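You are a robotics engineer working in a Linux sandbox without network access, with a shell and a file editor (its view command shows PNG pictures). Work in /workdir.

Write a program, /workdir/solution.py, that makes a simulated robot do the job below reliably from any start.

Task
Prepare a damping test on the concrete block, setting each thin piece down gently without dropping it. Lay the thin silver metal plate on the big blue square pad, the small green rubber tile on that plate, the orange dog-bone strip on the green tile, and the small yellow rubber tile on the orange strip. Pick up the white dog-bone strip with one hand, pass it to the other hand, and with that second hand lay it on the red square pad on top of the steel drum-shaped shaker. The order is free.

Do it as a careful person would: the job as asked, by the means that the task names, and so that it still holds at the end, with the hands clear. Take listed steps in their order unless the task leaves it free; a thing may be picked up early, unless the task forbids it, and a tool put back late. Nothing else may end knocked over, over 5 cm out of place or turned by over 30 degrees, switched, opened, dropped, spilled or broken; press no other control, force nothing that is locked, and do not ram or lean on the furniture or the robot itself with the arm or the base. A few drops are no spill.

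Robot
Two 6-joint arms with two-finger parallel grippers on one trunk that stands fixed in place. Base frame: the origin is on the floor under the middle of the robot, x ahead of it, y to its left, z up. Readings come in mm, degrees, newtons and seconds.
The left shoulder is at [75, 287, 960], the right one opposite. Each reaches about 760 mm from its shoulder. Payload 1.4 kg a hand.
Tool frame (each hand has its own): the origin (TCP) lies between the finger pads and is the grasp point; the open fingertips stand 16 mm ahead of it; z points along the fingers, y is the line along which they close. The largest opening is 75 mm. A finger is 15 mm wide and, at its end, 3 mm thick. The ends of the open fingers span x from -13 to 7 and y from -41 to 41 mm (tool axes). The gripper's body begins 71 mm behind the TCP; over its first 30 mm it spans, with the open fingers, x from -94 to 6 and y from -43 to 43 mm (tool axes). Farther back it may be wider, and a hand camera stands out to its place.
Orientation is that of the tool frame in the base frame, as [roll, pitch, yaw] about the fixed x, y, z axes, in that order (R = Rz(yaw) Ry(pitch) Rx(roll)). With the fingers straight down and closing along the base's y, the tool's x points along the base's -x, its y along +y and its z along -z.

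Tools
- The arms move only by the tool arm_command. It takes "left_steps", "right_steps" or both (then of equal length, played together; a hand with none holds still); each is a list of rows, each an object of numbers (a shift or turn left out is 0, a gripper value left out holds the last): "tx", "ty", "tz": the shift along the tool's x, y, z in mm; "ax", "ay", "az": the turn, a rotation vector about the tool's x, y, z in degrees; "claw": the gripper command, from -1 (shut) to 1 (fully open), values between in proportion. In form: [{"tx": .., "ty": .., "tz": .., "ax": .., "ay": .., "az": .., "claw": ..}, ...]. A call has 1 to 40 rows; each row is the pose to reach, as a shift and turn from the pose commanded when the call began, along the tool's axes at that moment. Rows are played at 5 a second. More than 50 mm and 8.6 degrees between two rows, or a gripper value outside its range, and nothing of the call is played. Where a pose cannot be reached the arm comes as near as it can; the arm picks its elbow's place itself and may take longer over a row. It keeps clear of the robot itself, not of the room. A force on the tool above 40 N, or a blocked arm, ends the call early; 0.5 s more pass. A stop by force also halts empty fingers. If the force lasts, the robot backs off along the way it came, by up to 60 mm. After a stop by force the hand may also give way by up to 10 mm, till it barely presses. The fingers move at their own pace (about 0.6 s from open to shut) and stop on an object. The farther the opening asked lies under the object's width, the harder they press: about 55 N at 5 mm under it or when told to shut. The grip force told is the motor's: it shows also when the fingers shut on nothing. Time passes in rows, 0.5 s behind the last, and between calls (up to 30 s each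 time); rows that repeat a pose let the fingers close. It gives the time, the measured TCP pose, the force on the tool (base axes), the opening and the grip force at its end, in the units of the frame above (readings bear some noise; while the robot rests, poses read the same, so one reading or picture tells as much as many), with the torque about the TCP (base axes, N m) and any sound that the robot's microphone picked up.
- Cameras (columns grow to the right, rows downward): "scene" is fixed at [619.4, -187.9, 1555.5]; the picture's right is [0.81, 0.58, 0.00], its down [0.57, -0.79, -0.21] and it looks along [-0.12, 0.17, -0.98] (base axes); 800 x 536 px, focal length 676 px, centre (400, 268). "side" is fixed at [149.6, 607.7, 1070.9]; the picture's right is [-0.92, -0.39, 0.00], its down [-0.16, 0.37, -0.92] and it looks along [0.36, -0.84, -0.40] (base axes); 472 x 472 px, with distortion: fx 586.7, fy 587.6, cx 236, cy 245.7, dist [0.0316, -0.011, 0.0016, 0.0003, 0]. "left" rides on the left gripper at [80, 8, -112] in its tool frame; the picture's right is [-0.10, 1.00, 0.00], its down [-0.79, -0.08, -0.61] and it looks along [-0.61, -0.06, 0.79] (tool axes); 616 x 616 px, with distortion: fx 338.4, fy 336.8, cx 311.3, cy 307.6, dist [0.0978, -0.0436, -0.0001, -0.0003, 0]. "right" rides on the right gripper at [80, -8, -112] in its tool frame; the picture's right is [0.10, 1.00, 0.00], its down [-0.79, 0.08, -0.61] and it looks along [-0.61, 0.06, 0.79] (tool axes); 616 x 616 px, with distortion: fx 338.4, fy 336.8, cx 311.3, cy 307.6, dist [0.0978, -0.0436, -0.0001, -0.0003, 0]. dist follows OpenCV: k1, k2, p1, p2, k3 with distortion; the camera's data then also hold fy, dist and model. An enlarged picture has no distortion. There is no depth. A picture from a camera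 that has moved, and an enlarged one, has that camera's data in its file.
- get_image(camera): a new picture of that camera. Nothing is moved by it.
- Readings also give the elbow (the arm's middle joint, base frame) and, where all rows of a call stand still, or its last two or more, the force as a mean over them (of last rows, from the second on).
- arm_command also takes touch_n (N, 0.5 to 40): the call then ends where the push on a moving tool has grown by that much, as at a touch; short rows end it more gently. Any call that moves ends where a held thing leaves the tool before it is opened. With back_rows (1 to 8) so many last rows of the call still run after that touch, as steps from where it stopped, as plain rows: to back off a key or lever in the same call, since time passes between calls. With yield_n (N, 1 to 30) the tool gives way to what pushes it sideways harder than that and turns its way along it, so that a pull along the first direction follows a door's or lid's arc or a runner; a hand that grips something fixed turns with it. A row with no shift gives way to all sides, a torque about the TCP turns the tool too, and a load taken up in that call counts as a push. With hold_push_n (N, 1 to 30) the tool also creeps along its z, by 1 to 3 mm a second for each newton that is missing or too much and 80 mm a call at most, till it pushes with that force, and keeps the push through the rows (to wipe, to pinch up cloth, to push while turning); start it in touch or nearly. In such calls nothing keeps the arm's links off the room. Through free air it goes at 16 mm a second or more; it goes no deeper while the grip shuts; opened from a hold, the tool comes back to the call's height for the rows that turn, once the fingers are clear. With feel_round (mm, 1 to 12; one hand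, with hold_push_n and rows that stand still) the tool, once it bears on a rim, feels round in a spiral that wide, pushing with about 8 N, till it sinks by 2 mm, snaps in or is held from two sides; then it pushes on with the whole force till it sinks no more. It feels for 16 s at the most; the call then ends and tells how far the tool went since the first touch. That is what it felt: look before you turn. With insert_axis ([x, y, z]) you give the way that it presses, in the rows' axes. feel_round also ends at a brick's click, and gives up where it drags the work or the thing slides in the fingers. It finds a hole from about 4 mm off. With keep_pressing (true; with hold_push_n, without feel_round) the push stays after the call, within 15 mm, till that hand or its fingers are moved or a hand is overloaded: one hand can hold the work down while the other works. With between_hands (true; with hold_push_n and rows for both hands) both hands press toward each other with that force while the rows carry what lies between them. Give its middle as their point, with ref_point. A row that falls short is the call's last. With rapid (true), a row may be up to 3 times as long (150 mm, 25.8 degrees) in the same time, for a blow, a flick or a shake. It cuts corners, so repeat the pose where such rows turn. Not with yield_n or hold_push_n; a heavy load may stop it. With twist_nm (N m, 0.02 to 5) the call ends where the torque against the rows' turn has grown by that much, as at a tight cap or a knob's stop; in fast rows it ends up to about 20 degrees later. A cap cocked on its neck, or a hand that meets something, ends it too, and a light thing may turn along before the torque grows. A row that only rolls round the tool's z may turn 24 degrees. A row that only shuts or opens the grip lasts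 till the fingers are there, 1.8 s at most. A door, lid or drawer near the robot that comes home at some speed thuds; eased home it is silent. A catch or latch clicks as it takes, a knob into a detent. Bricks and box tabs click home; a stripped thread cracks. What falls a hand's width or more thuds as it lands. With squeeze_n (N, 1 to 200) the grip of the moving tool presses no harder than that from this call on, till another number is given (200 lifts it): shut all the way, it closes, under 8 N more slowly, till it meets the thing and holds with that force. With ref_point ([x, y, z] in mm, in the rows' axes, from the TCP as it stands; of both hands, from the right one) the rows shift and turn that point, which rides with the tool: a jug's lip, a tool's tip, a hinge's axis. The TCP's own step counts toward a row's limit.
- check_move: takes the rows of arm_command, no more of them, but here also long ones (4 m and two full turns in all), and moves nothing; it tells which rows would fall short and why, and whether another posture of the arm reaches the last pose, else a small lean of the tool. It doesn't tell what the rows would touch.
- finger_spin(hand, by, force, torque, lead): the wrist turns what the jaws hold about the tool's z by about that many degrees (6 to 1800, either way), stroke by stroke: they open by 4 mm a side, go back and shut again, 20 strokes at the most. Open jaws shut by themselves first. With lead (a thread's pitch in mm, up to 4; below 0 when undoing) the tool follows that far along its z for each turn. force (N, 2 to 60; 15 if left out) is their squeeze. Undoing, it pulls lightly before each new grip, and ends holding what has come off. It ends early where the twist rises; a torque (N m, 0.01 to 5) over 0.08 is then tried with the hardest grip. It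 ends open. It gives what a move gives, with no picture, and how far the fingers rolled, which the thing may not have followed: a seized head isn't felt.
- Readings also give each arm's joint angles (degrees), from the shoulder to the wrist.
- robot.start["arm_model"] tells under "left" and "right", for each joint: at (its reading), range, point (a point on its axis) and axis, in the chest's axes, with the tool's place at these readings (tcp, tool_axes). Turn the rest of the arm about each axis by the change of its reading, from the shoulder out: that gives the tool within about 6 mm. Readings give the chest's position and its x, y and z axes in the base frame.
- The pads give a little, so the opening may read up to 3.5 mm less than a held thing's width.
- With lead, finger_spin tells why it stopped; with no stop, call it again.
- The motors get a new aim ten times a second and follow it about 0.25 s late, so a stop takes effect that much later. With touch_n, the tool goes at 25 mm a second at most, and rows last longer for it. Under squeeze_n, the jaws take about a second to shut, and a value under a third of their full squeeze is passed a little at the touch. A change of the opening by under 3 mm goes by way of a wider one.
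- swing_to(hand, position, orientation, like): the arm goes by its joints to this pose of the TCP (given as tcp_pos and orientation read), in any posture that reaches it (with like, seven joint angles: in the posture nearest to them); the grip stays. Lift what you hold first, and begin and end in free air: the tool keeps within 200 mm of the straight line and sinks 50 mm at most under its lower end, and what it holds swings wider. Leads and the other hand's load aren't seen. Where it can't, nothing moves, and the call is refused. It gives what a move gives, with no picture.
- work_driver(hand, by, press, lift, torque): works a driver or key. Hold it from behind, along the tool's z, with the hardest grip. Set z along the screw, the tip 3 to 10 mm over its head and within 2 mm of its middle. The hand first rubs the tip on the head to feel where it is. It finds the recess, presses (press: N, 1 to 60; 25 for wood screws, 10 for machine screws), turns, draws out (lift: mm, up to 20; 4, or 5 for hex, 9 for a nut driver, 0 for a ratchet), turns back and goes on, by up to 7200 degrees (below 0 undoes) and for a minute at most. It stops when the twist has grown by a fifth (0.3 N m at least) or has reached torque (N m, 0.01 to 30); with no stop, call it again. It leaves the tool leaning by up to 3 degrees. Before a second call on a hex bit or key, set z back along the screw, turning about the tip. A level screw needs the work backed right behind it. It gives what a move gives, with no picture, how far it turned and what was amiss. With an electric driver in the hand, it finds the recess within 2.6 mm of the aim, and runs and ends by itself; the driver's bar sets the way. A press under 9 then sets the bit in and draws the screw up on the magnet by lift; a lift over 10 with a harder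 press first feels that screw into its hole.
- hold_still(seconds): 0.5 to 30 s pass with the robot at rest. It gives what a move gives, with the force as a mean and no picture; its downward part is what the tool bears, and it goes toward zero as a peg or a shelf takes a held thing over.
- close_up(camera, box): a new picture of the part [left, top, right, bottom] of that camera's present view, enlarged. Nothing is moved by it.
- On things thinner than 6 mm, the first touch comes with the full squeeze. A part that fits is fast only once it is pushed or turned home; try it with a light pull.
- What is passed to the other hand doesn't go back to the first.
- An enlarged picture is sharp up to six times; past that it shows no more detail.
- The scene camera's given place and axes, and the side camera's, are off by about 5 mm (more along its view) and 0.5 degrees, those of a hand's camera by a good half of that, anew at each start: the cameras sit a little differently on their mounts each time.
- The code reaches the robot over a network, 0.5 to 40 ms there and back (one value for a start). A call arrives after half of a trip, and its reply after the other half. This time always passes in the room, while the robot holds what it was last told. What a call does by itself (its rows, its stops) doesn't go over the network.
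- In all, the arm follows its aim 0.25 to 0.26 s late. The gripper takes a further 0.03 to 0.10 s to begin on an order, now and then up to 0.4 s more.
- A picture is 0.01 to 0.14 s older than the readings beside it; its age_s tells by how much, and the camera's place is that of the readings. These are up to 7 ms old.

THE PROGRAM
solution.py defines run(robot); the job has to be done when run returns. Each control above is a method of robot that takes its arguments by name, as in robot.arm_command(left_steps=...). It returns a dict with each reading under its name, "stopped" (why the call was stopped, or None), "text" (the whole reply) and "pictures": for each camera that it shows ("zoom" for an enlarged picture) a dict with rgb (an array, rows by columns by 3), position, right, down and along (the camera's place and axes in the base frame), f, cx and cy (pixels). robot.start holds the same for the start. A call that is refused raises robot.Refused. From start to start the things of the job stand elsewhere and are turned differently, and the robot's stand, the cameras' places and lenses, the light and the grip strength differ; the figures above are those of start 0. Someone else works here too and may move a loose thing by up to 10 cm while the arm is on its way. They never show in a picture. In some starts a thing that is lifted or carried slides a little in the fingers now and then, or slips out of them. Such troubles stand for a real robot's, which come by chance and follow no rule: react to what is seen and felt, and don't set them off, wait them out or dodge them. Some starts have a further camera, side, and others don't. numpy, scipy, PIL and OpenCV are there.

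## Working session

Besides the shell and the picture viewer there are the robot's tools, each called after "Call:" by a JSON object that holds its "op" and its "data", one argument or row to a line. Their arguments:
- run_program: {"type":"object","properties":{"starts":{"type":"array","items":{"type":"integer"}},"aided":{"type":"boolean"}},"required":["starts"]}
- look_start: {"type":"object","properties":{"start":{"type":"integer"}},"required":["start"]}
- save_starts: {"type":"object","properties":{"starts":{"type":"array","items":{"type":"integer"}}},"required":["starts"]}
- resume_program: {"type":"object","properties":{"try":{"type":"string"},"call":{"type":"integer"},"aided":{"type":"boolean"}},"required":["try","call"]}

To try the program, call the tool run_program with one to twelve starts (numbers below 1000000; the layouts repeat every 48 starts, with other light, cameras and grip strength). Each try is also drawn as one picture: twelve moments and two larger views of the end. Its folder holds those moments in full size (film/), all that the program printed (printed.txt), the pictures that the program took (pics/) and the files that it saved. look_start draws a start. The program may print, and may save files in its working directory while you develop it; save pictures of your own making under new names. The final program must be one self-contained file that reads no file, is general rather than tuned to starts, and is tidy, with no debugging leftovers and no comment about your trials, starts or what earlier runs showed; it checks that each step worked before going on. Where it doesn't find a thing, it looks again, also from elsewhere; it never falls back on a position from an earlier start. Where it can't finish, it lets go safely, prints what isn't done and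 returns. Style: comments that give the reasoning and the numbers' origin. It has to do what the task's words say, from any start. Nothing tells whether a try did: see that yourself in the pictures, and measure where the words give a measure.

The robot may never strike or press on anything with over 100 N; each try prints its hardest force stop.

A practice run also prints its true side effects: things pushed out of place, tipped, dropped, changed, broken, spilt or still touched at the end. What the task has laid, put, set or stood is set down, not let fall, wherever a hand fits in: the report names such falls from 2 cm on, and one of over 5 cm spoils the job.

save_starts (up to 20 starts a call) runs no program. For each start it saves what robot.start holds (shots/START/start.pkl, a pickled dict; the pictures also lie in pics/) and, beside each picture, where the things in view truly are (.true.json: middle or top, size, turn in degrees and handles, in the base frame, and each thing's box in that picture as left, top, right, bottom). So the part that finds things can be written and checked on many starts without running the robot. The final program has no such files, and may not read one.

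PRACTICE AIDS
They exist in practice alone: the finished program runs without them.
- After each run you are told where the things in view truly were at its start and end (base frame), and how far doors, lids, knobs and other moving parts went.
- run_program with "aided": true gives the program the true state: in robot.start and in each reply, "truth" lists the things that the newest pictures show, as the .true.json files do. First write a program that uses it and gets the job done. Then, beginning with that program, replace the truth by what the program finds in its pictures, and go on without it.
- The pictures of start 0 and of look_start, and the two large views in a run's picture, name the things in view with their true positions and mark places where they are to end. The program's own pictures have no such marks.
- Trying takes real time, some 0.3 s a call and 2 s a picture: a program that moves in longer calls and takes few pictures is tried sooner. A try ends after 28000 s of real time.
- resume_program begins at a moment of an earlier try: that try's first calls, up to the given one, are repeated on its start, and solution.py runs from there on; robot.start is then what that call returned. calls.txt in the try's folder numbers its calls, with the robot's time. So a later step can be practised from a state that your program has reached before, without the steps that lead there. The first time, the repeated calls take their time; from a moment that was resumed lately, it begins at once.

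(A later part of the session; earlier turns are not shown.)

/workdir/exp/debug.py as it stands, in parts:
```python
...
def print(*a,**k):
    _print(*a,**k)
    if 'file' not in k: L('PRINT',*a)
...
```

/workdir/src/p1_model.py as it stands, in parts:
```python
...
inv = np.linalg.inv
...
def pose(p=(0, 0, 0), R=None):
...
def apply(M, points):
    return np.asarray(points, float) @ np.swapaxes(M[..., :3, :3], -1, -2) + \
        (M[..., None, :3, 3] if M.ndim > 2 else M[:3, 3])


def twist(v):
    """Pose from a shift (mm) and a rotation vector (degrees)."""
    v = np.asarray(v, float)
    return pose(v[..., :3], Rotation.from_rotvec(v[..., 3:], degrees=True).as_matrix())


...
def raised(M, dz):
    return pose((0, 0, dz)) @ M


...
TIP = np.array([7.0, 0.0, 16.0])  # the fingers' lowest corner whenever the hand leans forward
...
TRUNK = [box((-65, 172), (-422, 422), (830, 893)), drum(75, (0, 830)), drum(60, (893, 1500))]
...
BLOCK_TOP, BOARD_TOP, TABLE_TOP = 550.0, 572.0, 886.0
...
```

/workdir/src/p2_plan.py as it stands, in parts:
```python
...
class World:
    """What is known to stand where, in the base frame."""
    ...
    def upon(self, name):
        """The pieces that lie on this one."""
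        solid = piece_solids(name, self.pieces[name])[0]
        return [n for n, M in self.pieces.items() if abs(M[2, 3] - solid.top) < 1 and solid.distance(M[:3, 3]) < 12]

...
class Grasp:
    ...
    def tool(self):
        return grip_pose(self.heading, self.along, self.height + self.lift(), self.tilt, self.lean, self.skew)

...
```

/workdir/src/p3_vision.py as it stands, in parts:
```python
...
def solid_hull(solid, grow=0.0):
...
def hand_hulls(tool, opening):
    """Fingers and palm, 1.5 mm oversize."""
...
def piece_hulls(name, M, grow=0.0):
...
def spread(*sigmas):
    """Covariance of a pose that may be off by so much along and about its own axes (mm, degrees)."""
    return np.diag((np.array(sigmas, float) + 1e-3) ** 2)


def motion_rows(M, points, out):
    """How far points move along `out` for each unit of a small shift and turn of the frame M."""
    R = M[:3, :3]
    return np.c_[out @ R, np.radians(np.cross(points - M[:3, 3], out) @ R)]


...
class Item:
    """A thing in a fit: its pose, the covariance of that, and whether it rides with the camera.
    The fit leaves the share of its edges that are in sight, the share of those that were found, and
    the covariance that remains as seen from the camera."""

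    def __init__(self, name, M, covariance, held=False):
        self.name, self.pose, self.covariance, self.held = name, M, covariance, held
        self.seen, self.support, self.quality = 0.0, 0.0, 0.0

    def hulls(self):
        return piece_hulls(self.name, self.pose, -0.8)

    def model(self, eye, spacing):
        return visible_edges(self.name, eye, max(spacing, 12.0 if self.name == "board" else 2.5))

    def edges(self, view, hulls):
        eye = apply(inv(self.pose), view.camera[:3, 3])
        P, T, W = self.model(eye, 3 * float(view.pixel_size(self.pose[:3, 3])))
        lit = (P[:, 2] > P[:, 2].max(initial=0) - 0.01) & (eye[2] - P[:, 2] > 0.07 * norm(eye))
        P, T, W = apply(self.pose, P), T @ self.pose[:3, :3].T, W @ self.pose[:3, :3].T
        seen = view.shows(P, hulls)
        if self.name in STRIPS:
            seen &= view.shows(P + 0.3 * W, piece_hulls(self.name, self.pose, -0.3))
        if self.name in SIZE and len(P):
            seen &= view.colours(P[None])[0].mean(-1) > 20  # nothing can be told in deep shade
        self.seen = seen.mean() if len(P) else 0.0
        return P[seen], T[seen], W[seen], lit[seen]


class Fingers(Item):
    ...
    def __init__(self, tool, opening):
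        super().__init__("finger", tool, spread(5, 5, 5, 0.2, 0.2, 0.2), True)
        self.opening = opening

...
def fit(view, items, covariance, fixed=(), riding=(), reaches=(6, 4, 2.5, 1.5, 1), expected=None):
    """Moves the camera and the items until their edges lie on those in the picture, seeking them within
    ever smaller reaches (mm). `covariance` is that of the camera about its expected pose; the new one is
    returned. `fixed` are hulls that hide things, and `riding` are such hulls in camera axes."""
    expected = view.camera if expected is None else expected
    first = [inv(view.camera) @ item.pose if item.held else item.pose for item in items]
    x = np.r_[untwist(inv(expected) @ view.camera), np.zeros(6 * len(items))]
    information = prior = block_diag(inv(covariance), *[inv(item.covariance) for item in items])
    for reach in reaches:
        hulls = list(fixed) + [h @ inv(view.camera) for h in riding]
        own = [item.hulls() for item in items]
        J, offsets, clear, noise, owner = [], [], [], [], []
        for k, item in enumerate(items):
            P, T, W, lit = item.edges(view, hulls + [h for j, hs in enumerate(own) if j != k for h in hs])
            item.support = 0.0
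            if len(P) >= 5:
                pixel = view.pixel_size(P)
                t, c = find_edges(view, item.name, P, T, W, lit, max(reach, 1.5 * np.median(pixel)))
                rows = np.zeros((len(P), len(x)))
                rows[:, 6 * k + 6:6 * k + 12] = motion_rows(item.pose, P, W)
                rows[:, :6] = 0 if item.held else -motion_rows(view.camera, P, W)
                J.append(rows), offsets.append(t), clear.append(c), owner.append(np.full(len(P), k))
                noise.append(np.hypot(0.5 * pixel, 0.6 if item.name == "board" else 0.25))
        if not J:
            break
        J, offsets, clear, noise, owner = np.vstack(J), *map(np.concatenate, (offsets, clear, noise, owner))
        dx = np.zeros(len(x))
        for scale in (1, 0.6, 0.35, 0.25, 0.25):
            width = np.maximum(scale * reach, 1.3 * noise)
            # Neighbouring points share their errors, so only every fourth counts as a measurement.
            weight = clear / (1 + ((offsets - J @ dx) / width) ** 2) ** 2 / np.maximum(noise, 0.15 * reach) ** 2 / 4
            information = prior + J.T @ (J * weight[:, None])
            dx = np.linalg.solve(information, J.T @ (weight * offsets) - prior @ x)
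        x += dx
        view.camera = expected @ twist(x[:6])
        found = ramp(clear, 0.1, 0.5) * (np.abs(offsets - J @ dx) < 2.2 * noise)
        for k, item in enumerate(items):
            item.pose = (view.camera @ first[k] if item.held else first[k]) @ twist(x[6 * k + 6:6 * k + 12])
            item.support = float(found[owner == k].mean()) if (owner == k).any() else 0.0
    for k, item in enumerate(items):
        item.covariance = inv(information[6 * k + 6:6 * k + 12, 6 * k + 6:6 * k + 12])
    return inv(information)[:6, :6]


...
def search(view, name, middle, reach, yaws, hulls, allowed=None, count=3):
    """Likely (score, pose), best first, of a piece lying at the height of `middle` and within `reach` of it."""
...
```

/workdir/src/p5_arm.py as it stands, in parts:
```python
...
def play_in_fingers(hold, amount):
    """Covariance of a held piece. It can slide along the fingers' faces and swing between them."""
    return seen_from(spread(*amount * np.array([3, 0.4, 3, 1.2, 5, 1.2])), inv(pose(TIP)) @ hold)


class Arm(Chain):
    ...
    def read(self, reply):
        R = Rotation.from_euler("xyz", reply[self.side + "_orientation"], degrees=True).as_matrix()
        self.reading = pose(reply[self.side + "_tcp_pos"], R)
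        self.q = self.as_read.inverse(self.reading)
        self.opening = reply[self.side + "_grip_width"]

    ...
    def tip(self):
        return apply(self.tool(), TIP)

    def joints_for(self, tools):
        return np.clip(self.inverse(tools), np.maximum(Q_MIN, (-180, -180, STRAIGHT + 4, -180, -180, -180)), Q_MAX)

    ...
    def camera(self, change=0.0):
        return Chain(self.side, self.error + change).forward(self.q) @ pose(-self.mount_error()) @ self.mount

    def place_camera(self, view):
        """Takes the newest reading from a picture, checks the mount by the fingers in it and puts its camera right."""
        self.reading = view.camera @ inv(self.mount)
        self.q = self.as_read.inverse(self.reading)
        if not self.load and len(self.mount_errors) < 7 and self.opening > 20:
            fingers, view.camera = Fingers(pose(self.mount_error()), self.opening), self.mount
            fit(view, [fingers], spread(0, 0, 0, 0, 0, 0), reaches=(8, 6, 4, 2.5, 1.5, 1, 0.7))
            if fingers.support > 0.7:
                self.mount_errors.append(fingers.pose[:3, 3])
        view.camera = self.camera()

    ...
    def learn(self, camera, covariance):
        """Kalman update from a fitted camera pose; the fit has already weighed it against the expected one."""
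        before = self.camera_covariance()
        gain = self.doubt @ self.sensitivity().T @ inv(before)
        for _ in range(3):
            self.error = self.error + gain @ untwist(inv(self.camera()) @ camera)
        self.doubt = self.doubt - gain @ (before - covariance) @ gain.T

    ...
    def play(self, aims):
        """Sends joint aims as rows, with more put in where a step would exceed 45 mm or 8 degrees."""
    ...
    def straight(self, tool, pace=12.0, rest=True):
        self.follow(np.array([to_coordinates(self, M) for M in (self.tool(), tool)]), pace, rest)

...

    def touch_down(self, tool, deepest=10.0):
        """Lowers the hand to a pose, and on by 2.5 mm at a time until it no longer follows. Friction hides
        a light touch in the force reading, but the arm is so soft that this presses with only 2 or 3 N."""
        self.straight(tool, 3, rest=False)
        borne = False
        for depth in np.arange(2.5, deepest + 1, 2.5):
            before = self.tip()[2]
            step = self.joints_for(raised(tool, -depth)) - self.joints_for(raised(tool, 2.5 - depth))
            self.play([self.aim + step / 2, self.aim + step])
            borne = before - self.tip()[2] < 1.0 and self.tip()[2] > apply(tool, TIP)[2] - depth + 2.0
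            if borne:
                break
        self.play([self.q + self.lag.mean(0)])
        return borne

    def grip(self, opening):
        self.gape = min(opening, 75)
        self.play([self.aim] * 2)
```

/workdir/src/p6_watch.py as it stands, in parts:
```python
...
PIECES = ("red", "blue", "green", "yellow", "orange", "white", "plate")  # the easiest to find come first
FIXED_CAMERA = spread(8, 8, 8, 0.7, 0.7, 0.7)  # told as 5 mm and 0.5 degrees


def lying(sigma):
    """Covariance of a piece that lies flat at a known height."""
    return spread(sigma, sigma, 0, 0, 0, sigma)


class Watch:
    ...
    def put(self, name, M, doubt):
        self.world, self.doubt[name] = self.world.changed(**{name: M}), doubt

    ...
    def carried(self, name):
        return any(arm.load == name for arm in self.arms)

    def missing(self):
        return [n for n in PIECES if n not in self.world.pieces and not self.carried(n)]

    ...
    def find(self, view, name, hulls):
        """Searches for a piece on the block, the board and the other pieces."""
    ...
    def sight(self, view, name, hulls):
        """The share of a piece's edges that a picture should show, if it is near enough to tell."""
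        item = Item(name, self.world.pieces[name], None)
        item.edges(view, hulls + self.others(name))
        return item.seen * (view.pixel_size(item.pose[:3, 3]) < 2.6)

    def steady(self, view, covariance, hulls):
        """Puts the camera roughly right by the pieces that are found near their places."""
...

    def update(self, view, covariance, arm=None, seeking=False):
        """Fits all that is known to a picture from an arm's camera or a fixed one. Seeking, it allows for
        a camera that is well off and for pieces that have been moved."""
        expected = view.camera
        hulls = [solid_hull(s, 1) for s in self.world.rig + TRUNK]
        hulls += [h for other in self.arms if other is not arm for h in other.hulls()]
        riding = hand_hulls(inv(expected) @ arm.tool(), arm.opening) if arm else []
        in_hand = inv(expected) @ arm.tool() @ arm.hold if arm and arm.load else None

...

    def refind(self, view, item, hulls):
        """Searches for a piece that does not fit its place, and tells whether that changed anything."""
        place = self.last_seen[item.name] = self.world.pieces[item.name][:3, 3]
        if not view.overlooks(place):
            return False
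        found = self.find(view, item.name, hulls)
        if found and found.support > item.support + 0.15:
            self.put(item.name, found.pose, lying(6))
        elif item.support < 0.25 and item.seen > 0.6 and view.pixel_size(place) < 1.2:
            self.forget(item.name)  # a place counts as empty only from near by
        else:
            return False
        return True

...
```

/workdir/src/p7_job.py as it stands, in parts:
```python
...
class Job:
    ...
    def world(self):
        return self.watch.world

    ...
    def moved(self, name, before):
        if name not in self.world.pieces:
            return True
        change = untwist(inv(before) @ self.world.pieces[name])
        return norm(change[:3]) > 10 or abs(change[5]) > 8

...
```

```bash
cd /workdir; grep -v "path least" runs/013_start14/trace.txt | cut -c1-220 | head -130
```

```text
[  2   1.6] look0S - re0.9/0.8 bl1.0/0.9 gr1.0/1.0 ye0.9/0.6 or1.0/1.0 wh1.0/1.0 pl0.9/1.0 bo1.0/0.3 bl->[420.  -56.9 550. ] gr->[363.5  56.  550. ] ye->[464.6   4.3 572. ] or->[469.1  91.  550. ] wh->[470.9 158.3 550. ]
[  2   1.6] look1S l bl1.0/1.0 gr1.0/1.0 ye1.0/1.0 or1.0/1.0 wh1.0/1.0 pl0.9/1.0 bo1.0/0.3 tip[ 282.7  148.5 1012.8] d[ 2.9 -8.8 -6.2  4.8  1.3  0.3] 1.1s
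[  2   1.6] look2S r bl1.0/1.0 gr1.0/1.0 ye0.7/1.0 or1.0/1.0 wh1.0/1.0 pl1.0/1.0 bo0.8/0.5 tip[ 256.1  -93.6 1004. ] d[ -0.3 -15.6   2.8   4.3   0.1   4.2] 1.0s
[  2   1.6] == pick  white left {'heading': 0.0, 'along': -47.0, 'tilt': 30.0, 'lean': 0.0, 'skew': 0.0}
[  3  16.8]   move r len320 miss[-0.5  0.6 -1.7][-0.   0.2 -0.2] F[-1.8  0.6 -2.2] w75.0
[  4  20.8]   move l len424 miss[ 2.6 -1.   0.1][ 0.4 -0.1 -0.4] F[ 1.3 -0.2 -1.2] w37.0
[  5  20.8] look3S l or1.0/1.0 wh1.0/0.9 bo1.0/0.2 tip[408.1 146.1 602.9] d[ 0.  10.9  2.4 -0.6  0.3  0.3] 1.2s
[  6  24.7]   move l len55 miss[ 0.6 -0.3 -0.1][-0.1  0.2  0.2] F[ 1.1 -0.8 -0.2] w37.0
[  7  24.7] look4  l gr1.0/0.3 ye1.0/0.1 or0.9/0.8 wh1.0/1.0 bo0.9/0.1 tip[437.  120.9 562.1] d[-0.8 -0.2  1.3 -0.2 -0.1 -0.2] 0.6s
[  8  27.7]   move l len12 miss[-0.8  0.7  1. ][-0.   0.   0.1] F[-2.2  2.5  4.4] w36.9
[ 10  29.4]   touch l borne True calls3 miss[-0.5  0.7  1.5] F[-0.1 -0.4  0.5]
[ 11  29.4] look5  l gr1.0/0.4 or0.9/0.7 wh1.0/1.0 bo1.0/0.1 tip[435.3 120.9 551.6] d[-0.3 -0.1  0.2  0.  -0.  -0. ] 0.5s
[ 12  31.2]   grip l 0 -> 22.7 52.8N moved[ 0.7  0.5 -0.4]
[ 13  33.6]   move l len30 miss[-3.2  2.6 -2.5][-0.6  0.1  0.3] F[ 1.9 -1.7 -2.3] w22.7
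[ 14  33.6] look6  l gr1.0/0.3 ye1.0/0.1 or0.9/1.0 bo1.0/0.2 *wh0.9/0.9 tip[432.1 123.2 578.8] d[ 0.6 -0.  -0.3 -0.   0.   0.1] dhold[-0.7 -0.2 -1.3 -0.4  0.3 -0.3] off[-200.7  164.3 -328.6] lev[-0.4  0.4] 0.4s
[ 14  33.6] == hand_over white left
[ 14  33.6]   handover (np.float64(0.78), array([430.,  30., 625.]), -90, 180, -54, np.float64(45.0))
[ 15  41.6]   move l len563 miss[-1.   0.6 -0.1][ 0.2  0.2 -0.3] F[ 0.7 -0.7 -1.9] w22.7
[ 16  41.6] look7S l bl0.8/0.4 gr1.0/1.0 ye0.8/0.5 or1.0/0.8 pl0.7/0.4 bo1.0/0.1 *wh0.9/0.9 tip[432.5  82.6 626.6] d[ 1.   4.2 -1.4 -1.2 -0.   0.7] dhold[-1.7 -0.   0.7  0.1  0.1  0. ] off[-232.5   35.8 -280. ] lev[-0.3 
[ 17  48.8]   move r len484 miss[-1.5 -1.2 -0.9][0.1 0.2 0.4] F[-2.2 -1.5  1.1] w44.0
[ 18  48.8] look8S r bl1.0/0.4 gr1.0/1.0 ye0.8/1.0 or1.0/0.8 wh0.9/0.8 tip[435.7 -53.9 693.8] d[-3.9 -4.7 -2.3 -0.8 -0.2  0.7] wh->[432.3  29.5 626.3][ 4.3 -0.3  0.3 -0.6 -0.1 -0.1] 1.1s
[ 19  52.8]   move r len57 miss[1.3 0.3 0.8][ 0.2 -0.2  0. ] F[-0.6 -0.2  0.4] w44.0
[ 20  52.8] look9  r bl1.0/0.7 gr1.0/1.0 ye0.9/0.9 or0.8/0.4 wh0.9/0.8 bo0.7/0.1 tip[434.1 -40.9 638.5] d[ 0.7 -0.4 -0.3 -0.1  0.  -0.1] 0.7s
[ 21  55.4]   move r len3 miss[ 0.5 -0.3  0.3][-0.   0.1  0.2] F[ 0.3 -0.9 -0.1] w44.0
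[ 22  57.7]   move r len18 miss[ 0.9 -0.   0.5][-0.  -0.2 -0.1] F[-1.1 -0.7 -0.6] w44.0
[ 23  57.7] look10  r bl1.0/0.6 gr1.0/1.0 ye1.0/0.8 or0.9/0.4 wh0.8/0.8 bo0.6/0.1 tip[433.8 -27.  624.3] d[ 0.8  0.1 -0.  -0.   0.   0. ] 0.6s
[ 24  60.5]   move r len2 miss[-0.5 -1.3 -1.5][0.2 0.3 0.2] F[-1.6 -0.6  1.8] w44.0
[ 25  62.2]   move r len2 miss[ 0.7 -0.  -0.2][ 0.1  0.  -0.1] F[ 0.8  1.3 -0.2] w44.0
[ 26  63.3]   grip r 0 -> 22.6 53.1N moved[-0.2  0.1  0. ]
[ 27  64.5]   grip l 40 -> 39.8 0.0N moved[ 0.3 -0.2 -0.5]
[ 28  66.8]   move l len45 miss[-0.9  0.  -0.5][ 0.2  0.1 -0. ] F[-1.6  1.1  2.1] w39.8
[ 29  70.4]   move l len343 miss[-1.2 -0.8  1.7][ 0.1 -0.4  0. ] F[-3.3  1.  -1.6] w39.8
[ 30  70.4] look11S r bl1.0/0.6 gr1.0/1.0 ye1.0/0.8 or0.9/0.3 bo0.6/0.1 *wh0.8/0.7 tip[432.9 -25.7 623.7] d[-0.5  0.3  0.3 -0.1 -0.1 -0. ] dhold[ 2.4  0.5  0.4 -0.6  0.2  0. ] off[-232.1   29.3 -279.3] lev[-0.4 -0.4] 1.0
[ 30  70.4] == lay white right
[ 31  78.9]   move r len572 miss[ 0.1  3.9 -0.5][-0.2 -0.2 -0.1] F[1.2 0.9 0.1] w22.6
[ 32  78.9] look12S r re0.9/0.6 *wh0.8/0.7 tip[612.6  -9.5 929.4] d[ 2.4  7.5  2.1 -0.8 -0.   0.4] dhold[ 2.3  0.1  0.1  0.3 -0.5  0.1] off[-5.8 11.8 26.2] lev[ 0.3 -0.4] 0.8s
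[ 33  81.9]   move r len23 miss[-0.7 -0.8 -4.1][ 0.1  0.3 -0.1] F[5.4 2.9 0.5] w22.6
[ 34  81.9] look13  r re0.9/0.5 *wh0.9/0.7 tip[617.6 -22.  905.3] d[ 0.3 -0.1  0.5  0.2 -0.   0.1] dhold[ 0.6 -0.1  0.1  0.5  0.1  0.2] off[-1.3 -1.5  2.2] lev[0.1 0.8] 0.3s
[ 35  84.1]   move r len4 miss[-1.3  0.1 -2.6][-0.1  0.3 -0. ] F[2.3 1.5 0.5] w22.6
[ 36  85.8]   move r len3 miss[-0.6 -0.7 -1.3][ 0.2  0.2 -0. ] F[3.1 1.4 0.5] w22.6
[ 37  87.5]   move r len2 miss[0.1 0.7 1.5][-0.2 -0.1 -0.1] F[ 0.4 -0.4  0.1] w22.6
[ 38  89.5]   move r len6 miss[ 1.  -0.3  1.5][ 0.1 -0.2  0.2] F[3.1 2.1 1.9] w22.6
[ 40  91.2]   touch r borne True calls3 miss[ 0.1 -0.1  2. ] F[-5.3 -3.  -1.9]
[ 41  91.2] look14  r re0.8/0.5 *wh0.9/0.7 tip[618.4 -21.  905.9] d[-0.3  0.4 -1.1 -0.1  0.  -0.1] dhold[ 0.3 -0.   0.   0.3 -0.   0.1] off[-0.9 -0.2  3.1] lev[-0.1  0.3] 0.4s
[ 42  93.2]   grip r 34 -> 33.8 0.0N moved[0.7 0.1 2.4]
[ 43  95.9]   move r len40 miss[0.  0.4 0.3][-0.  -0.1  0. ] F[5.7 2.8 2. ] w33.8
[ 44  95.9] look15S r re0.9/0.7 wh1.0/1.0 tip[618.8 -21.1 947.2] d[ 1.1 -0.3  0.6  0.1 -0.  -0.2] wh->[670.6  -1.5 906. ][-6.  -0.4  0.  -0.  -0.   0.2] 1.0s
[ 44  95.9] == pick  plate right {'heading': 0.0, 'along': 0.0, 'tilt': 20.0, 'lean': 0.0, 'skew': 0.0}
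[ 45 103.3]   move r len525 miss[2.7 0.8 2.5][ 0.  -0.1 -0. ] F[-0.9 -0.8  1.2] w42.7
[ 46 103.3] look16S r bl1.0/0.7 gr0.9/0.3 ye0.9/0.7 or0.8/0.2 pl0.9/1.0 bo0.9/0.3 tip[ 517.  -168.9  597.6] d[-3.6 -6.1 -4.   0.4 -0.4 -0.1] 0.7s
[ 47 106.2]   move r len39 miss[-0.4  0.7  1.4][-0.1  0.1 -0.1] F[-2.4 -0.6  0.6] w42.7
[ 48 106.2] look17  r bl1.0/0.7 gr1.0/0.2 ye0.9/0.4 or0.9/0.2 pl0.9/1.0 bo0.9/0.2 tip[ 509.  -167.6  559.8] d[ 0.2  0.4  0.5 -0.   0.1 -0. ] 0.6s
[ 49 109.1]   move r len10 miss[-0.5 -0.9  2.6][-0.5  0.2  0.2] F[-1.3  1.1  4.4] w42.7
[ 51 110.8]   touch r borne True calls3 miss[-0.9 -1.3  3.5] F[-0.3  0.7 -0.7]
[ 52 110.8] look18  r bl1.0/0.7 gr1.0/0.2 ye1.0/0.3 or0.9/0.2 pl0.9/1.0 bo1.0/0.2 tip[ 508.7 -169.   553.7] d[-0.4  0.3  0.1 -0.   0.  -0.1] 0.5s
[ 53 112.5]   grip r 0 -> 28.8 53.1N moved[ 0.5  0.3 -0. ]
[ 54 114.8]   move r len30 miss[-3.9 -0.6 -2.8][-0.4  0.3 -0. ] F[ 2.7  0.8 -2. ] w28.8
[ 55 114.8] look19  r bl1.0/0.8 gr1.0/0.4 ye1.0/0.6 or0.8/0.2 bo0.9/0.2 *pl1.0/0.8 tip[ 505.4 -169.5  581. ] d[ 0.3 -0.2 -0.1  0.  -0.   0. ] dhold[ 0.9  0.2 -3.8 -0.5  0.3  0. ] off[  89.8 -107.5    7.2] lev[-1.1  0.3] 
[ 55 114.8] == lay plate right
[ 56 120.1]   move r len287 miss[-0.4 -1.3 -2.2][-0.1  0.4 -0.1] F[ 2.3  0.3 -2.3] w28.8
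[ 57 120.1] look20S r bl1.0/0.6 gr1.0/1.0 ye1.0/0.5 or1.0/0.3 bo1.0/0.2 *pl0.8/0.8 tip[386.3 -78.2 600.8] d[ 2.  -0.4  0.2  0.   0.1 -0.1] dhold[-0.3  0.1  0.4 -0.2 -0.4  0.3] off[-27.7 -17.8  27.4] lev[-0.2 -0.3] 1.0s
[ 58 123.7]   move r len39 miss[ 0.1 -1.   1.5][ 0.   0.2 -0.2] F[-2.  -0.4  1.9] w28.8
[ 59 123.7] look21  r bl1.0/0.7 gr1.0/0.7 ye0.9/0.4 or1.0/0.6 bo1.0/0.2 *pl0.9/0.8 tip[413.4 -60.6 581.7] d[ 0.1  1.4  0.1 -0.1 -0.  -0.1] dhold[-0.2  0.   0.1  0.  -0.1  0. ] off[-0.7 -0.3  8.4] lev[-0.1 -0.2] 0.6s
[ 60 126.1]   move r len3 miss[0.2 0.6 2. ][-0.   0.1  0. ] F[-2.1 -1.1  0.4] w28.8
[ 61 127.8]   move r len2 miss[-0.4 -1.  -0.4][0.1 0.1 0.1] F[-0.5  0.  -1.7] w28.8
[ 62 129.5]   move r len5 miss[-0.9  1.   0.1][-0.2  0.4 -0.3] F[-2.9 -2.5  2.6] w28.8
[ 64 131.2]   touch r borne True calls3 miss[-0.9  1.1  0.4] F[-2.1 -1.6  0.6]
[ 65 131.2] look22  r bl0.9/0.8 gr1.0/0.7 ye0.8/0.4 or1.0/0.6 bo0.9/0.2 *pl0.9/0.8 tip[414.3 -60.5 573.9] d[-0.3 -1.7 -0.   0.1 -0.   0.2] dhold[ 0.1  0.1  0.1  0.  -0.1 -0. ] off[ 0.2 -0.2  0.6] lev[-0.3 -0.1] 0.5s
[ 66 132.8]   grip r 40 -> 39.6 0.1N moved[1.1 0.4 0.1]
[ 67 135.6]   move r len40 miss[2.5 1.  0.4][-0.1 -0.4  0.1] F[-2.  -1.5  2.8] w39.6
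[ 68 135.6] look23S r bl0.9/1.0 gr1.0/0.9 ye1.0/0.6 or1.0/0.8 pl0.9/1.0 bo0.8/0.2 tip[418.1 -58.8 614.5] d[-0.2  0.2 -0.1 -0.1 -0.  -0. ] 1.3s
[ 68 135.6] == pick  green left {'heading': 180.0, 'along': 0.0, 'tilt': 15.0, 'lean': 0.0, 'skew': 0.0}
[ 69 142.1]   move r len509 miss[-0.9  0.6 -3.1][0.1 0.5 0.2] F[ 1.2 -1.1 -0.2] w39.6
[ 70 147.7]   move l len410 miss[-1.3 -0.7  1.2][-0.1 -0.1 -0.1] F[-2.6  2.2  2.9] w56.7
[ 71 147.7] look24S l bl0.9/0.6 gr1.0/0.9 ye0.7/0.7 or1.0/0.4 pl1.0/1.0 tip[363.5  62.2 610.3] d[ 2.9  0.1 -0.8 -0.4 -0.1 -0.2] 1.2s
[ 72 151.2]   move l len33 miss[-0.4 -0.3 -0.3][-0.1  0.1  0.3] F[-1.5  1.2  1.6] w56.7
[ 73 151.2] look25  l bl1.0/0.4 gr1.0/1.0 ye0.9/0.4 or1.0/0.4 pl0.9/0.8 tip[363.5  60.8 576.9] d[ 0.2  0.1 -0.2  0.   0.  -0.1] 0.6s
[ 74 154.4]   move l len23 miss[ 2.3 -2.4  2. ][-0.2  0.   0.1] F[ 2.4 -1.9 -3.7] w56.7
[ 75 154.4] look26  l bl1.0/0.3 gr0.9/0.8 ye0.9/0.4 or1.0/0.4 pl0.9/0.6 tip[365.7  58.8 555.4] d[ 0.1 -0.5  0.4  0.1 -0.   0.1] 0.5s
[ 76 156.3]   grip l 0 -> 42.7 52.8N moved[-0.9  1.3 -1. ]
[ 77 158.6]   move l len30 miss[-0.8  2.5 -2.6][ 0.4 -0.  -0.1] F[ 2.3 -1.5 -1. ] w42.7
[ 78 158.6] look27  l bl0.9/0.5 ye1.0/0.5 or1.0/0.4 pl0.9/1.0 *gr1.0/0.7 tip[362.7  61.5 582.2] d[-0.9  0.2 -0.1 -0.   0.   0.1] dhold[ 0.6  0.  -1.1 -0.2 -0.3  0.1] off[-59.1 116.8   5.1] lev[0.4 0.1] 0.5s
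[ 78 158.6] == lay green left
[ 79 165.4]   move l len363 miss[-3.1  1.  -3. ][0.1 0.4 0.2] F[ 2.9 -2.6 -2.3] w42.7
[ 80 165.4] look28S l bl1.0/0.5 ye0.8/1.0 pl0.6/0.6 bo1.0/0.1 *gr1.0/0.6 tip[410.5 -55.4 602.4] d[ 1.7 -2.3  1.4  0.2  0.2  0.2] dhold[ 0.3 -0.1  0.2  0.  -0.4  0.2] off[-6.8 -1.  25.4] lev[1.  0.2] 1.1s
[ 81 168.5]   move l len20 miss[-0.4  1.  -0.9][0.1 0.2 0.1] F[ 1.8 -1.6 -1.7] w42.7
[ 82 168.5] look29  l bl1.0/0.5 ye0.8/1.0 pl1.0/0.2 *gr1.0/0.4 tip[416.8 -53.4 582.7] d[ 0.1  0.6  0.1  0.   0.1 -0. ] dhold[ 0.1 -0.1  0.2 -0.2 -0.3 -0. ] off[-0.3  1.2  6. ] lev[ 0.5 -0.1] 0.6s
[ 83 170.9]   move l len2 miss[-1.1  1.5 -1.5][-0.   0.2  0. ] F[ 1.2 -1.5 -1.2] w42.7
[ 84 172.9]   move l len2 miss[-0.9  1.4 -1.7][ 0.   0.  -0.1] F[ 6.6 -5.6 -6.1] w42.7
[ 85 174.6]   move l len2 miss[-0.7  1.6 -2.3][-0.  0. -0.] F[ 5.8 -5.6 -5. ] w42.7
[ 86 176.4]   move l len3 miss[-0.6 -0.5  0.8][ 0.1 -0.1  0. ] F[-4.4  4.1  2.3] w42.7
[ 88 178.0]   touch l borne True calls3 miss[ 3.1 -2.9  4.3] F[-2.8  3.1  1.3]
[ 89 178.0] look30  l bl1.0/0.6 ye0.8/1.0 pl0.8/0.4 *gr0.9/0.4 tip[420.1 -57.8 580.9] d[-0.3  0.3 -0.  -0.   0.  -0.1] dhold[ 0.1 -0.   0.1 -0.1 -0.2 -0. ] off[ 3.2 -3.1  4.3] lev[ 0.1 -0. ] 0.6s
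[ 90 180.7]   move l len5 miss[-0.8  1.9 -2.1][-0.   0.5  0. ] F[-2.9  1.8  0.5] w42.7
[ 91 180.7] look31  l bl1.0/0.6 ye0.8/1.0 or1.0/0.1 pl0.6/0.2 *gr0.9/0.4 tip[415.3 -53.  581.5] d[ 0.3 -0.1  0.1 -0.   0.1  0. ] dhold[ 0.1 -0.   0.1 -0.1 -0.1 -0. ] off[-1.6  1.7  4.9] lev[ 0.8 -0.1] 0.4s
[ 92 182.8]   move l len3 miss[-0.8  1.5 -1.1][0.1 0.1 0. ] F[-3.1  3.   1.1] w42.7
[ 93 184.7]   move l len2 miss[ 1.  -0.1 -0.2][-0.  -0.4 -0.1] F[ 6.1 -7.4 -5.9] w42.7
[ 94 186.4]   move l len5 miss[-1.2 -0.1  0.9][0.  0.2 0. ] F[-3.8  4.5  3.4] w42.7
[ 96 188.1]   touch l borne True calls3 miss[-0.  -0.5  1.4] F[ 5.9 -5.7 -3.8]
[ 97 188.1] look32  l bl1.0/0.5 ye0.8/0.9 pl0.7/0.2 *gr0.9/0.4 tip[416.5 -55.  577.7] d[ 0.2  0.6  0.1 -0.   0.  -0. ] dhold[-0.  -0.   0.  -0.1 -0.   0. ] off[-0.3 -0.3  1.2] lev[0.3 0. ] 0.5s
[ 98 190.0]   grip l 54 -> 54.3 0.1N moved[-0.4  1.  -0.6]
[ 99 192.7]   move l len40 miss[0.6 0.9 1. ][ 0.   0.1 -0. ] F[-0.6  1.1 -0.8] w54.3
[100 192.7] look33S l bl1.0/0.7 ye0.8/1.0 pl0.8/0.3 gr1.0/0.7 bo1.0/0.1 tip[416.3 -53.8 618.7] d[-0.2 -0.4 -0.1  0.  -0.   0. ] 1.0s
[100 192.7] == pick  orange right {'heading': 0.0, 'along': -47.0, 'tilt': 15.0, 'lean': 0.0, 'skew': 0.0}
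[101 199.8]   move l len480 miss[1.  0.3 2.6][-0.1 -0.7  0.1] F[-2.8  1.2  0.9] w54.3
[102 205.8]   move r len688 miss[ 2.2 -1.  -1.6][0.  0.  0.2] F[ 1.5  1.5 -1.6] w36.4
[103 205.8] look34S r bl0.9/0.3 ye0.8/1.0 or1.0/1.0 pl0.9/0.1 gr0.8/0.2 bo0.8/0.1 tip[433.9  55.6 626.4] d[ 0.5 -0.1  2.2  0.   0.6 -0. ] 0.9s
[104 209.6]   move r len63 miss[-0.5  1.6 -0.5][-0.  -0.2 -0.1] F[ 7.   6.2 -6.6] w36.4
[105 209.6] look35  r bl0.9/0.2 ye0.8/1.0 or1.0/1.0 gr1.0/0.1 tip[432.3  56.6 563. ] d[-0.8 -0.9 -0.4  0.  -0.2  0.1] 0.4s
[106 212.4]   move r len13 miss[1.2 1.1 3.2][-0.1 -0.3  0. ] F[-4.2 -4.7  4. ] w36.4
[108 214.1]   touch r borne True calls3 miss[2.9 3.7 7. ] F[-6.3 -8.   4.8]
[109 214.1] look36  r bl0.9/0.2 ye0.8/1.0 or1.0/1.0 tip[434.5  58.7 557.1] d[ 0.9 -0.2 -0.5  0.   0.1  0. ] 0.5s
[110 215.7]   grip r 0 -> 22.7 53.2N moved[ 0.7 -0.1  0.4]
[111 218.0]   move r len30 miss[-1.4 -0.2 -1.4][-0.   0.3 -0.1] F[-3.7 -4.4  2.2] w22.7
[112 218.0] look37  r bl1.0/0.3 ye0.8/1.0 pl0.8/0.1 gr1.0/0.2 *or0.8/0.8 tip[434.1  58.4 585.8] d[ 0.  -0.1  0.3  0.  -0.  -0. ] dhold[-2.4 -0.1 -6.5  0.   2.3 -0.1] off[ 50.1 151.1  -8.8] lev[-2.3 -0.1] 0.6s
[112 218.0] == lay orange right
[113 227.4]   move r len325 miss[-1.2  0.2 -0.7][ 0.  -0.1 -0.1] F[ 1.8  1.6 -1.8] w22.7
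[114 227.4] look38S r bl0.9/0.7 ye0.9/0.5 pl1.0/0.2 gr0.7/0.3 bo1.0/0.4 *or0.9/0.8 tip[366.8 -63.6 638.6] d[ 0.7  2.7 -2.  -0.2 -0.1 -0.1] dhold[-3.   0.3  0.1  0.5 -2.   0.1] off[-6.5  3.3 46.3] lev[2.2 0.6] 0.8s
[115 230.6]   move r len38 miss[1.2 0.9 3. ][-0.1 -0.1  0.2] F[ 1.7  0.7 -1.1] w22.7
[116 230.6] look39  r bl1.0/0.6 ye1.0/0.1 gr0.8/0.2 bo1.0/0.3 *or0.9/0.7 tip[375.2 -66.6 604. ] d[-0.2 -0.5  0.1  0.  -0.   0.1] dhold[-0.3 -0.2  0.3 -0.2  0.1 -0.2] off[ 1.8 -0.1 10.4] lev[-0.  -0.1] 0.4s
[117 232.8]   move r len6 miss[-0.3 -0.4  1.2][ 0.1  0.  -0.1] F[-0.8  0.7 -0.6] w22.7
[118 234.5]   move r len1 miss[-0.   0.6 -0.4][ 0.1  0.1 -0. ] F[-1.3  0.2 -0.4] w22.7
[119 236.2]   move r len5 miss[0.5 0.4 2. ][ 0.  -0.1  0.1] F[-2.1 -1.7  3.7] w22.7
[121 237.9]   touch r borne True calls3 miss[1.8 0.8 2.7] F[-1.4 -0.7 -0.5]
[122 237.9] look40  r bl1.0/0.6 pl0.5/0.1 gr0.8/0.2 bo0.9/0.2 *or1.0/0.7 tip[375.2 -66.4 596.4] d[-0.2 -0.1 -0.1  0.  -0.  -0. ] dhold[-0.4 -0.1  0.  -0.2  0.4 -0. ] off[1.4 0.2 2.8] lev[-0.3 -0.2] 0.6s
[123 239.7]   grip r 34 -> 33.4 0.0N moved[ 0.8  0.7 -0.2]
[124 242.4]   move r len40 miss[-0.   0.3 -0.7][-0.1 -0.2 -0.1] F[ 2.2  1.7 -0.9] w33.4
[125 242.4] look41S r bl0.9/0.8 ye0.9/0.5 pl0.9/0.1 gr0.8/0.6 or1.0/1.0 bo0.9/0.3 tip[376.1 -65.9 634.9] d[ 0.2 -0.4  0.3  0.1  0.   0. ] or->[423.1 -56.6 588. ][ 3.   0.9  0.  -0.  -0.   0. ] 1.0s
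[125 242.4] == pick  yellow left {'heading': 270.0, 'along': 0.0, 'tilt': 55.0, 'lean': 0.0, 'skew': 0.0}
[126 248.1]   move r len483 miss[-1.4 -0.7 -0.3][ 0.1  0.2 -0.1] F[ 1.4 -1.3 -0.1] w33.4
```

```bash
cd /workdir; ls runs/013_start14 | grep -v "^o0" ; sed -n '84,90p;105,110p' runs/013_start14/calls.txt | cut -c1-400; grep -h "touch" runs/01[23]*/trace.txt | awk '{print}' | sed 's/.*touch//' | cut -c1-80 | sort | uniq | wc -l
```

```text
calls.txt
film
film.png
looks.pkl
pics
printed.txt
solution.py
trace.txt
84 172.9 s arm_command
85 174.6 s arm_command
86 176.4 s arm_command
87 177.3 s arm_command
88 178.0 s arm_command
89 178.1 s get_image
90 180.7 s arm_command
105 209.6 s get_image
106 212.4 s arm_command
107 213.3 s arm_command
108 214.1 s arm_command
109 214.1 s get_image
110 215.7 s arm_command
130
```

```bash
cd /workdir; cat > dev/touch.py <<'E'
import sys,glob,re,numpy as np
def nums(s): return np.array([float(x) for x in re.findall(r'-?\d+\.?\d*',s)])
rows=[]
for d in sorted(sum((glob.glob(f'/workdir/runs/{a}*') for a in sys.argv[1:]),[])):
    try: T=open(d+'/trace.txt').read().split('\n')
    except: continue
    step=''
    for i,l in enumerate(T):
        if '== ' in l: step=' '.join(l.split('== ')[1].split()[:2])
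        if ' touch ' in l:
            m=nums(l[l.find('miss'):]); p=[x for x in T[:i] if ' move ' in x][-1]; b=nums(p[p.find('miss'):])
            calls=int(re.search(r'calls(\d+)',l)[1])
            rows.append((step,calls,b[2],m[2],np.hypot(*(m[:2]-b[:2]))))
import collections
g=collections.defaultdict(list)
for r in rows: g[r[0]].append(r[1:])
for k,v in g.items():
    v=np.array(v); print(k,len(v),'calls',np.bincount(v[:,0].astype(int))[3:],'z before %.1f±%.1f after %.1f±%.1f rise %.1f±%.1f max %.1f side %.1f max %.1f'%(v[:,1].mean(),v[:,1].std(),v[:,2].mean(),v[:,2].std(),(v[:,2]-v[:,1]).mean(),(v[:,2]-v[:,1]).std(),(v[:,2]-v[:,1]).max(),v[:,3].mean(),v[:,3].max()))
E
python3 dev/touch.py 012 013
```

```text
pick white 16 calls [16] z before 0.9±0.4 after 1.3±0.5 rise 0.4±0.2 max 0.9 side 0.7 max 1.5
lay white 16 calls [16] z before 1.1±0.7 after 1.3±0.7 rise 0.2±0.5 max 1.1 side 0.8 max 1.7
pick plate 16 calls [15  1] z before 1.7±0.7 after 2.0±1.2 rise 0.3±0.8 max 1.2 side 0.6 max 1.5
lay plate 18 calls [16  2] z before 0.5±0.5 after 0.8±0.6 rise 0.4±0.4 max 1.1 side 1.0 max 2.1
lay green 16 calls [14  2] z before 0.2±0.5 after 1.0±1.2 rise 0.8±0.9 max 3.5 side 1.0 max 4.4
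pick orange 15 calls [15] z before 1.5±0.7 after 2.5±1.4 rise 1.0±1.0 max 3.8 side 1.3 max 3.1
lay orange 15 calls [12  3] z before 0.8±0.6 after 1.3±1.0 rise 0.5±0.7 max 1.2 side 1.6 max 3.7
lay yellow 16 calls [15  1] z before 0.9±0.5 after 1.4±0.4 rise 0.5±0.4 max 1.0 side 2.3 max 3.8
put_away green 2 calls [0 2] z before -0.2±0.1 after 0.2±0.0 rise 0.4±0.0 max 0.4 side 1.8 max 1.9
```

```bash
cd /workdir; cp -r src src_013; python3 - <<'E'
import re
def sub(f,a,b,n=1):
    s=open(f).read(); assert s.count(a)>=1,(f,a); 
    if n==1: assert s.count(a)==1,(f,a,s.count(a))
    open(f,'w').write(s.replace(a,b))
V,A,W,J,P='src/p3_vision.py','src/p5_arm.py','src/p6_watch.py','src/p7_job.py','src/p2_plan.py'
# ---- vision: no more held flag
sub(V,'''    """A thing in a fit: its pose, the covariance of that, and whether it rides with the camera.
    The fit leaves the share of its edges that are in sight, the share of those that were found, and
    the covariance that remains as seen from the camera."""

    def __init__(self, name, M, covariance, held=False):
        self.name, self.pose, self.covariance, self.held = name, M, covariance, held
        self.seen, self.support, self.quality = 0.0, 0.0, 0.0
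''','''    """A thing in a fit, with its pose and the covariance of that. The fit leaves the share of its edges
    that are in sight, the share of those that were found, and the covariance as seen from the camera."""

    def __init__(self, name, M, covariance):
        self.name, self.pose, self.covariance = name, M, covariance
        self.seen, self.support, self.quality = 0.0, 0.0, 0.0

    def confirmed(self):
        return self.seen > 0.15 and self.support > 0.45
''')
sub(V,'spread(5, 5, 5, 0.2, 0.2, 0.2), True)','spread(5, 5, 5, 0.2, 0.2, 0.2))')
sub(V,'first = [inv(view.camera) @ item.pose if item.held else item.pose for item in items]','first = [item.pose for item in items]')
sub(V,'rows[:, :6] = 0 if item.held else -motion_rows(view.camera, P, W)','rows[:, :6] = -motion_rows(view.camera, P, W)')
sub(V,'item.pose = (view.camera @ first[k] if item.held else first[k]) @ twist(','item.pose = first[k] @ twist(')
sub(V,'''def motion_rows(M, points, out):''','''EXACT = spread(0, 0, 0, 0, 0, 0)


def motion_rows(M, points, out):''')
sub(A,'fit(view, [fingers], spread(0, 0, 0, 0, 0, 0), reaches','fit(view, [fingers], EXACT, reaches')
# ---- watch
s=open(W).read()
a=s.index('    def update(self'); b=s.index('    def refind(')
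s=s[:a]+'''    def check_load(self, view, arm, hulls):
        """Fits the held piece. Where that turns out poor it may have slid, and is fitted from other starts too."""
        hulls, best = hulls + hand_hulls(arm.tool(), arm.opening), None
        for x, z, swing in SLIDES:
            hold = pose(TIP) @ twist((x, 0, z, 0, swing, 0)) @ inv(pose(TIP)) @ arm.hold
            item = Item(arm.load, arm.tool() @ hold, arm.hold_doubt + play_in_fingers(hold, 1 if best else 0.4))
            fit(copy.copy(view), [item], EXACT, hulls, reaches=(5, 3.5, 2.5, 1.5, 1))
            item.quality = item.support - (0.1 if best else 0)
            best = item if best is None or item.quality > best.quality else best
            if best.quality > 0.72:
                break
        if best.confirmed():
            arm.hold, arm.hold_doubt = inv(arm.tool()) @ best.pose, best.covariance

    def update(self, view, covariance, arm=None, seeking=False):
        """Fits all that is known to a picture from an arm's camera or a fixed one. Seeking, it allows for
        a camera that is well off and for pieces that have been moved."""
        expected, riding = view.camera, []
        hulls = [solid_hull(s, 1) for s in self.world.rig + TRUNK]
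        hulls += [h for other in self.arms if other is not arm for h in other.hulls()]
        if arm:
            riding += hand_hulls(inv(expected) @ arm.tool(), arm.opening)
        if arm and arm.load:
            self.check_load(view, arm, hulls)
            riding += piece_hulls(arm.load, inv(expected) @ arm.tool() @ arm.hold, 1)

        def hiding():
            return hulls + [h @ inv(view.camera) for h in riding]

        def fitted():
            items = [Item(n, M, self.doubt[n] + lying(2 if seeking else 0.3)) for n, M in self.world.pieces.items()]
            items.append(Item("board", raised(self.world.bench, BLOCK_TOP), spread(1.5, 1.5, 0, 0, 0, 0.4)))
            reaches = (9, 7, 5, 3.5, 2.5, 1.5, 1)[0 if seeking else 2:]
            return items, fit(view, items, covariance, hulls, riding, reaches, expected)

        if seeking:
            self.steady(view, covariance, hiding())
        items, left = fitted()
        if seeking:
            changed = False
            for item in items[:-1]:
                if item.support < 0.65 and not self.world.upon(item.name) and not self.carried(item.name) \\
                        and self.sight(view, item.name, hiding()) > 0.35:
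                    changed |= self.refind(view, item, hiding())
            for name in self.missing():
                found = self.find(view, name, hiding())
                if found:
                    self.put(name, found.pose, lying(6))
                    changed = True
            if changed:
                items, left = fitted()
        self.confirmed = {item.name for item in items if item.confirmed()}
        if arm and self.confirmed:
            arm.learn(view.camera, left)
        for item in filter(Item.confirmed, items):
            if item.name == "board":
                self.world = World(raised(item.pose, -BLOCK_TOP), self.world.pieces)
            else:
                self.put(item.name, item.pose, item.covariance)
        return items

'''+s[b:]
s=s.replace('''FIXED_CAMERA = spread(8, 8, 8, 0.7, 0.7, 0.7)  # told as 5 mm and 0.5 degrees
''','''FIXED_CAMERA = spread(8, 8, 8, 0.7, 0.7, 0.7)  # told as 5 mm and 0.5 degrees
# How a held piece may have slid along the tool's x and z (mm) and swung about its y (degrees).
SLIDES = ((0, 0, 0), (0, 7, 0), (7, 0, 0), (-7, 0, 0), (0, 0, 8), (0, 0, -8), (7, 7, 0), (-7, 7, 0), (0, -7, 0),
          (0, 0, 18), (0, 0, -18), (15, 0, 0), (-15, 0, 0), (0, 0, 30), (0, 0, -30))
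''')
open(W,'w').write(s)
# ---- arm
s=open(A).read()
a=s.index('    def touch_down('); b=s.index('    def grip(')
s=s[:a]+'''    def touch_down(self, tool):
        """Lowers the hand to a pose, and on by 2.5 mm at a time until it no longer follows. Friction hides
        a light touch in the force reading, but the arm is so soft that this presses with only 2 or 3 N."""
        self.straight(tool, 3, rest=False)
        stalls = 0
        for depth in (2.5, 5, 7.5, 10):
            before = self.tip()[2]
            step = self.joints_for(raised(tool, -depth)) - self.joints_for(raised(tool, 2.5 - depth))
            self.play([self.aim + step / 2, self.aim + step])
            height = self.tip()[2] - apply(tool, TIP)[2]
            stalls = stalls + 1 if before - self.tip()[2] < 1 and height > 2 - depth else 0
            if stalls > (height > 2.5):  # a stall that comes early may be only a joint sticking
                return True
        return False

    def relax(self):
        """Stops pressing, so that the hand stays where it is when it lets go."""
        self.play([self.q + self.lag.mean(0)])

'''+s[b:]
open(A,'w').write(s)
E
cat > dev/conf.py <<'E'
import sys,glob,re,numpy as np
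UN={'plate':['bl'],'green':['bl','pl'],'orange':['bl','pl','gr'],'yellow':['bl','pl','gr','or'],'white':['re']}
import collections
g=collections.defaultdict(list)
for d in sorted(sum((glob.glob(f'/workdir/runs/{a}*') for a in sys.argv[1:]),[])):
    step=''
    for l in open(d+'/trace.txt'):
        if '== ' in l: step=l.split('== ')[1].split()[:2]
        if 'look' in l and step and step[0]=='lay' and '*' in l:
            v={m[0]:(float(m[1]),float(m[2])) for m in re.findall(r' (\w\w)(\d\.\d)/(\d\.\d)',l)}
            b=max([v[n] for n in UN[step[1]] if n in v] or [(0,0)],key=lambda e:e[0]*e[1]); g[step[1]].append(b)
for k,v in g.items(): print(k,len(v),sorted(v,key=lambda e:e[0]*e[1])[:6])
E
python3 dev/conf.py 012 013
```

```text
white 47 [(0, 0), (0.8, 0.3), (0.9, 0.3), (0.9, 0.3), (0.9, 0.4), (1.0, 0.4)]
plate 54 [(0.9, 0.4), (1.0, 0.4), (1.0, 0.4), (1.0, 0.4), (1.0, 0.4), (1.0, 0.4)]
green 64 [(1.0, 0.3), (0.9, 0.4), (1.0, 0.4), (1.0, 0.4), (0.9, 0.5), (0.9, 0.5)]
orange 46 [(0.9, 0.3), (1.0, 0.4), (1.0, 0.5), (1.0, 0.5), (0.9, 0.6), (1.0, 0.6)]
yellow 47 [(1.0, 0.3), (1.0, 0.3), (1.0, 0.3), (1.0, 0.4), (1.0, 0.4), (0.9, 0.5)]
```

```bash
cd /workdir; for d in runs/01[23]*; do awk '/== lay white/{f=1} /== pick/{f=0} f&&/look/&&/\*wh/&&!/ re[0-9]/{print FILENAME, substr($0,1,200)}' $d/trace.txt; done
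```

```text
runs/012_start10/trace.txt [ 34  88.3] look13  r *wh0.7/0.1 tip[526.9 347.1 904.3] d[ 0. -0.  0. -0.  0. -0.] dhold[ 0.  0.  0. -0. -0.  0.] off[-4.6 -7.4  1.9] lev[-0.5 -0.3] 0.5s
```

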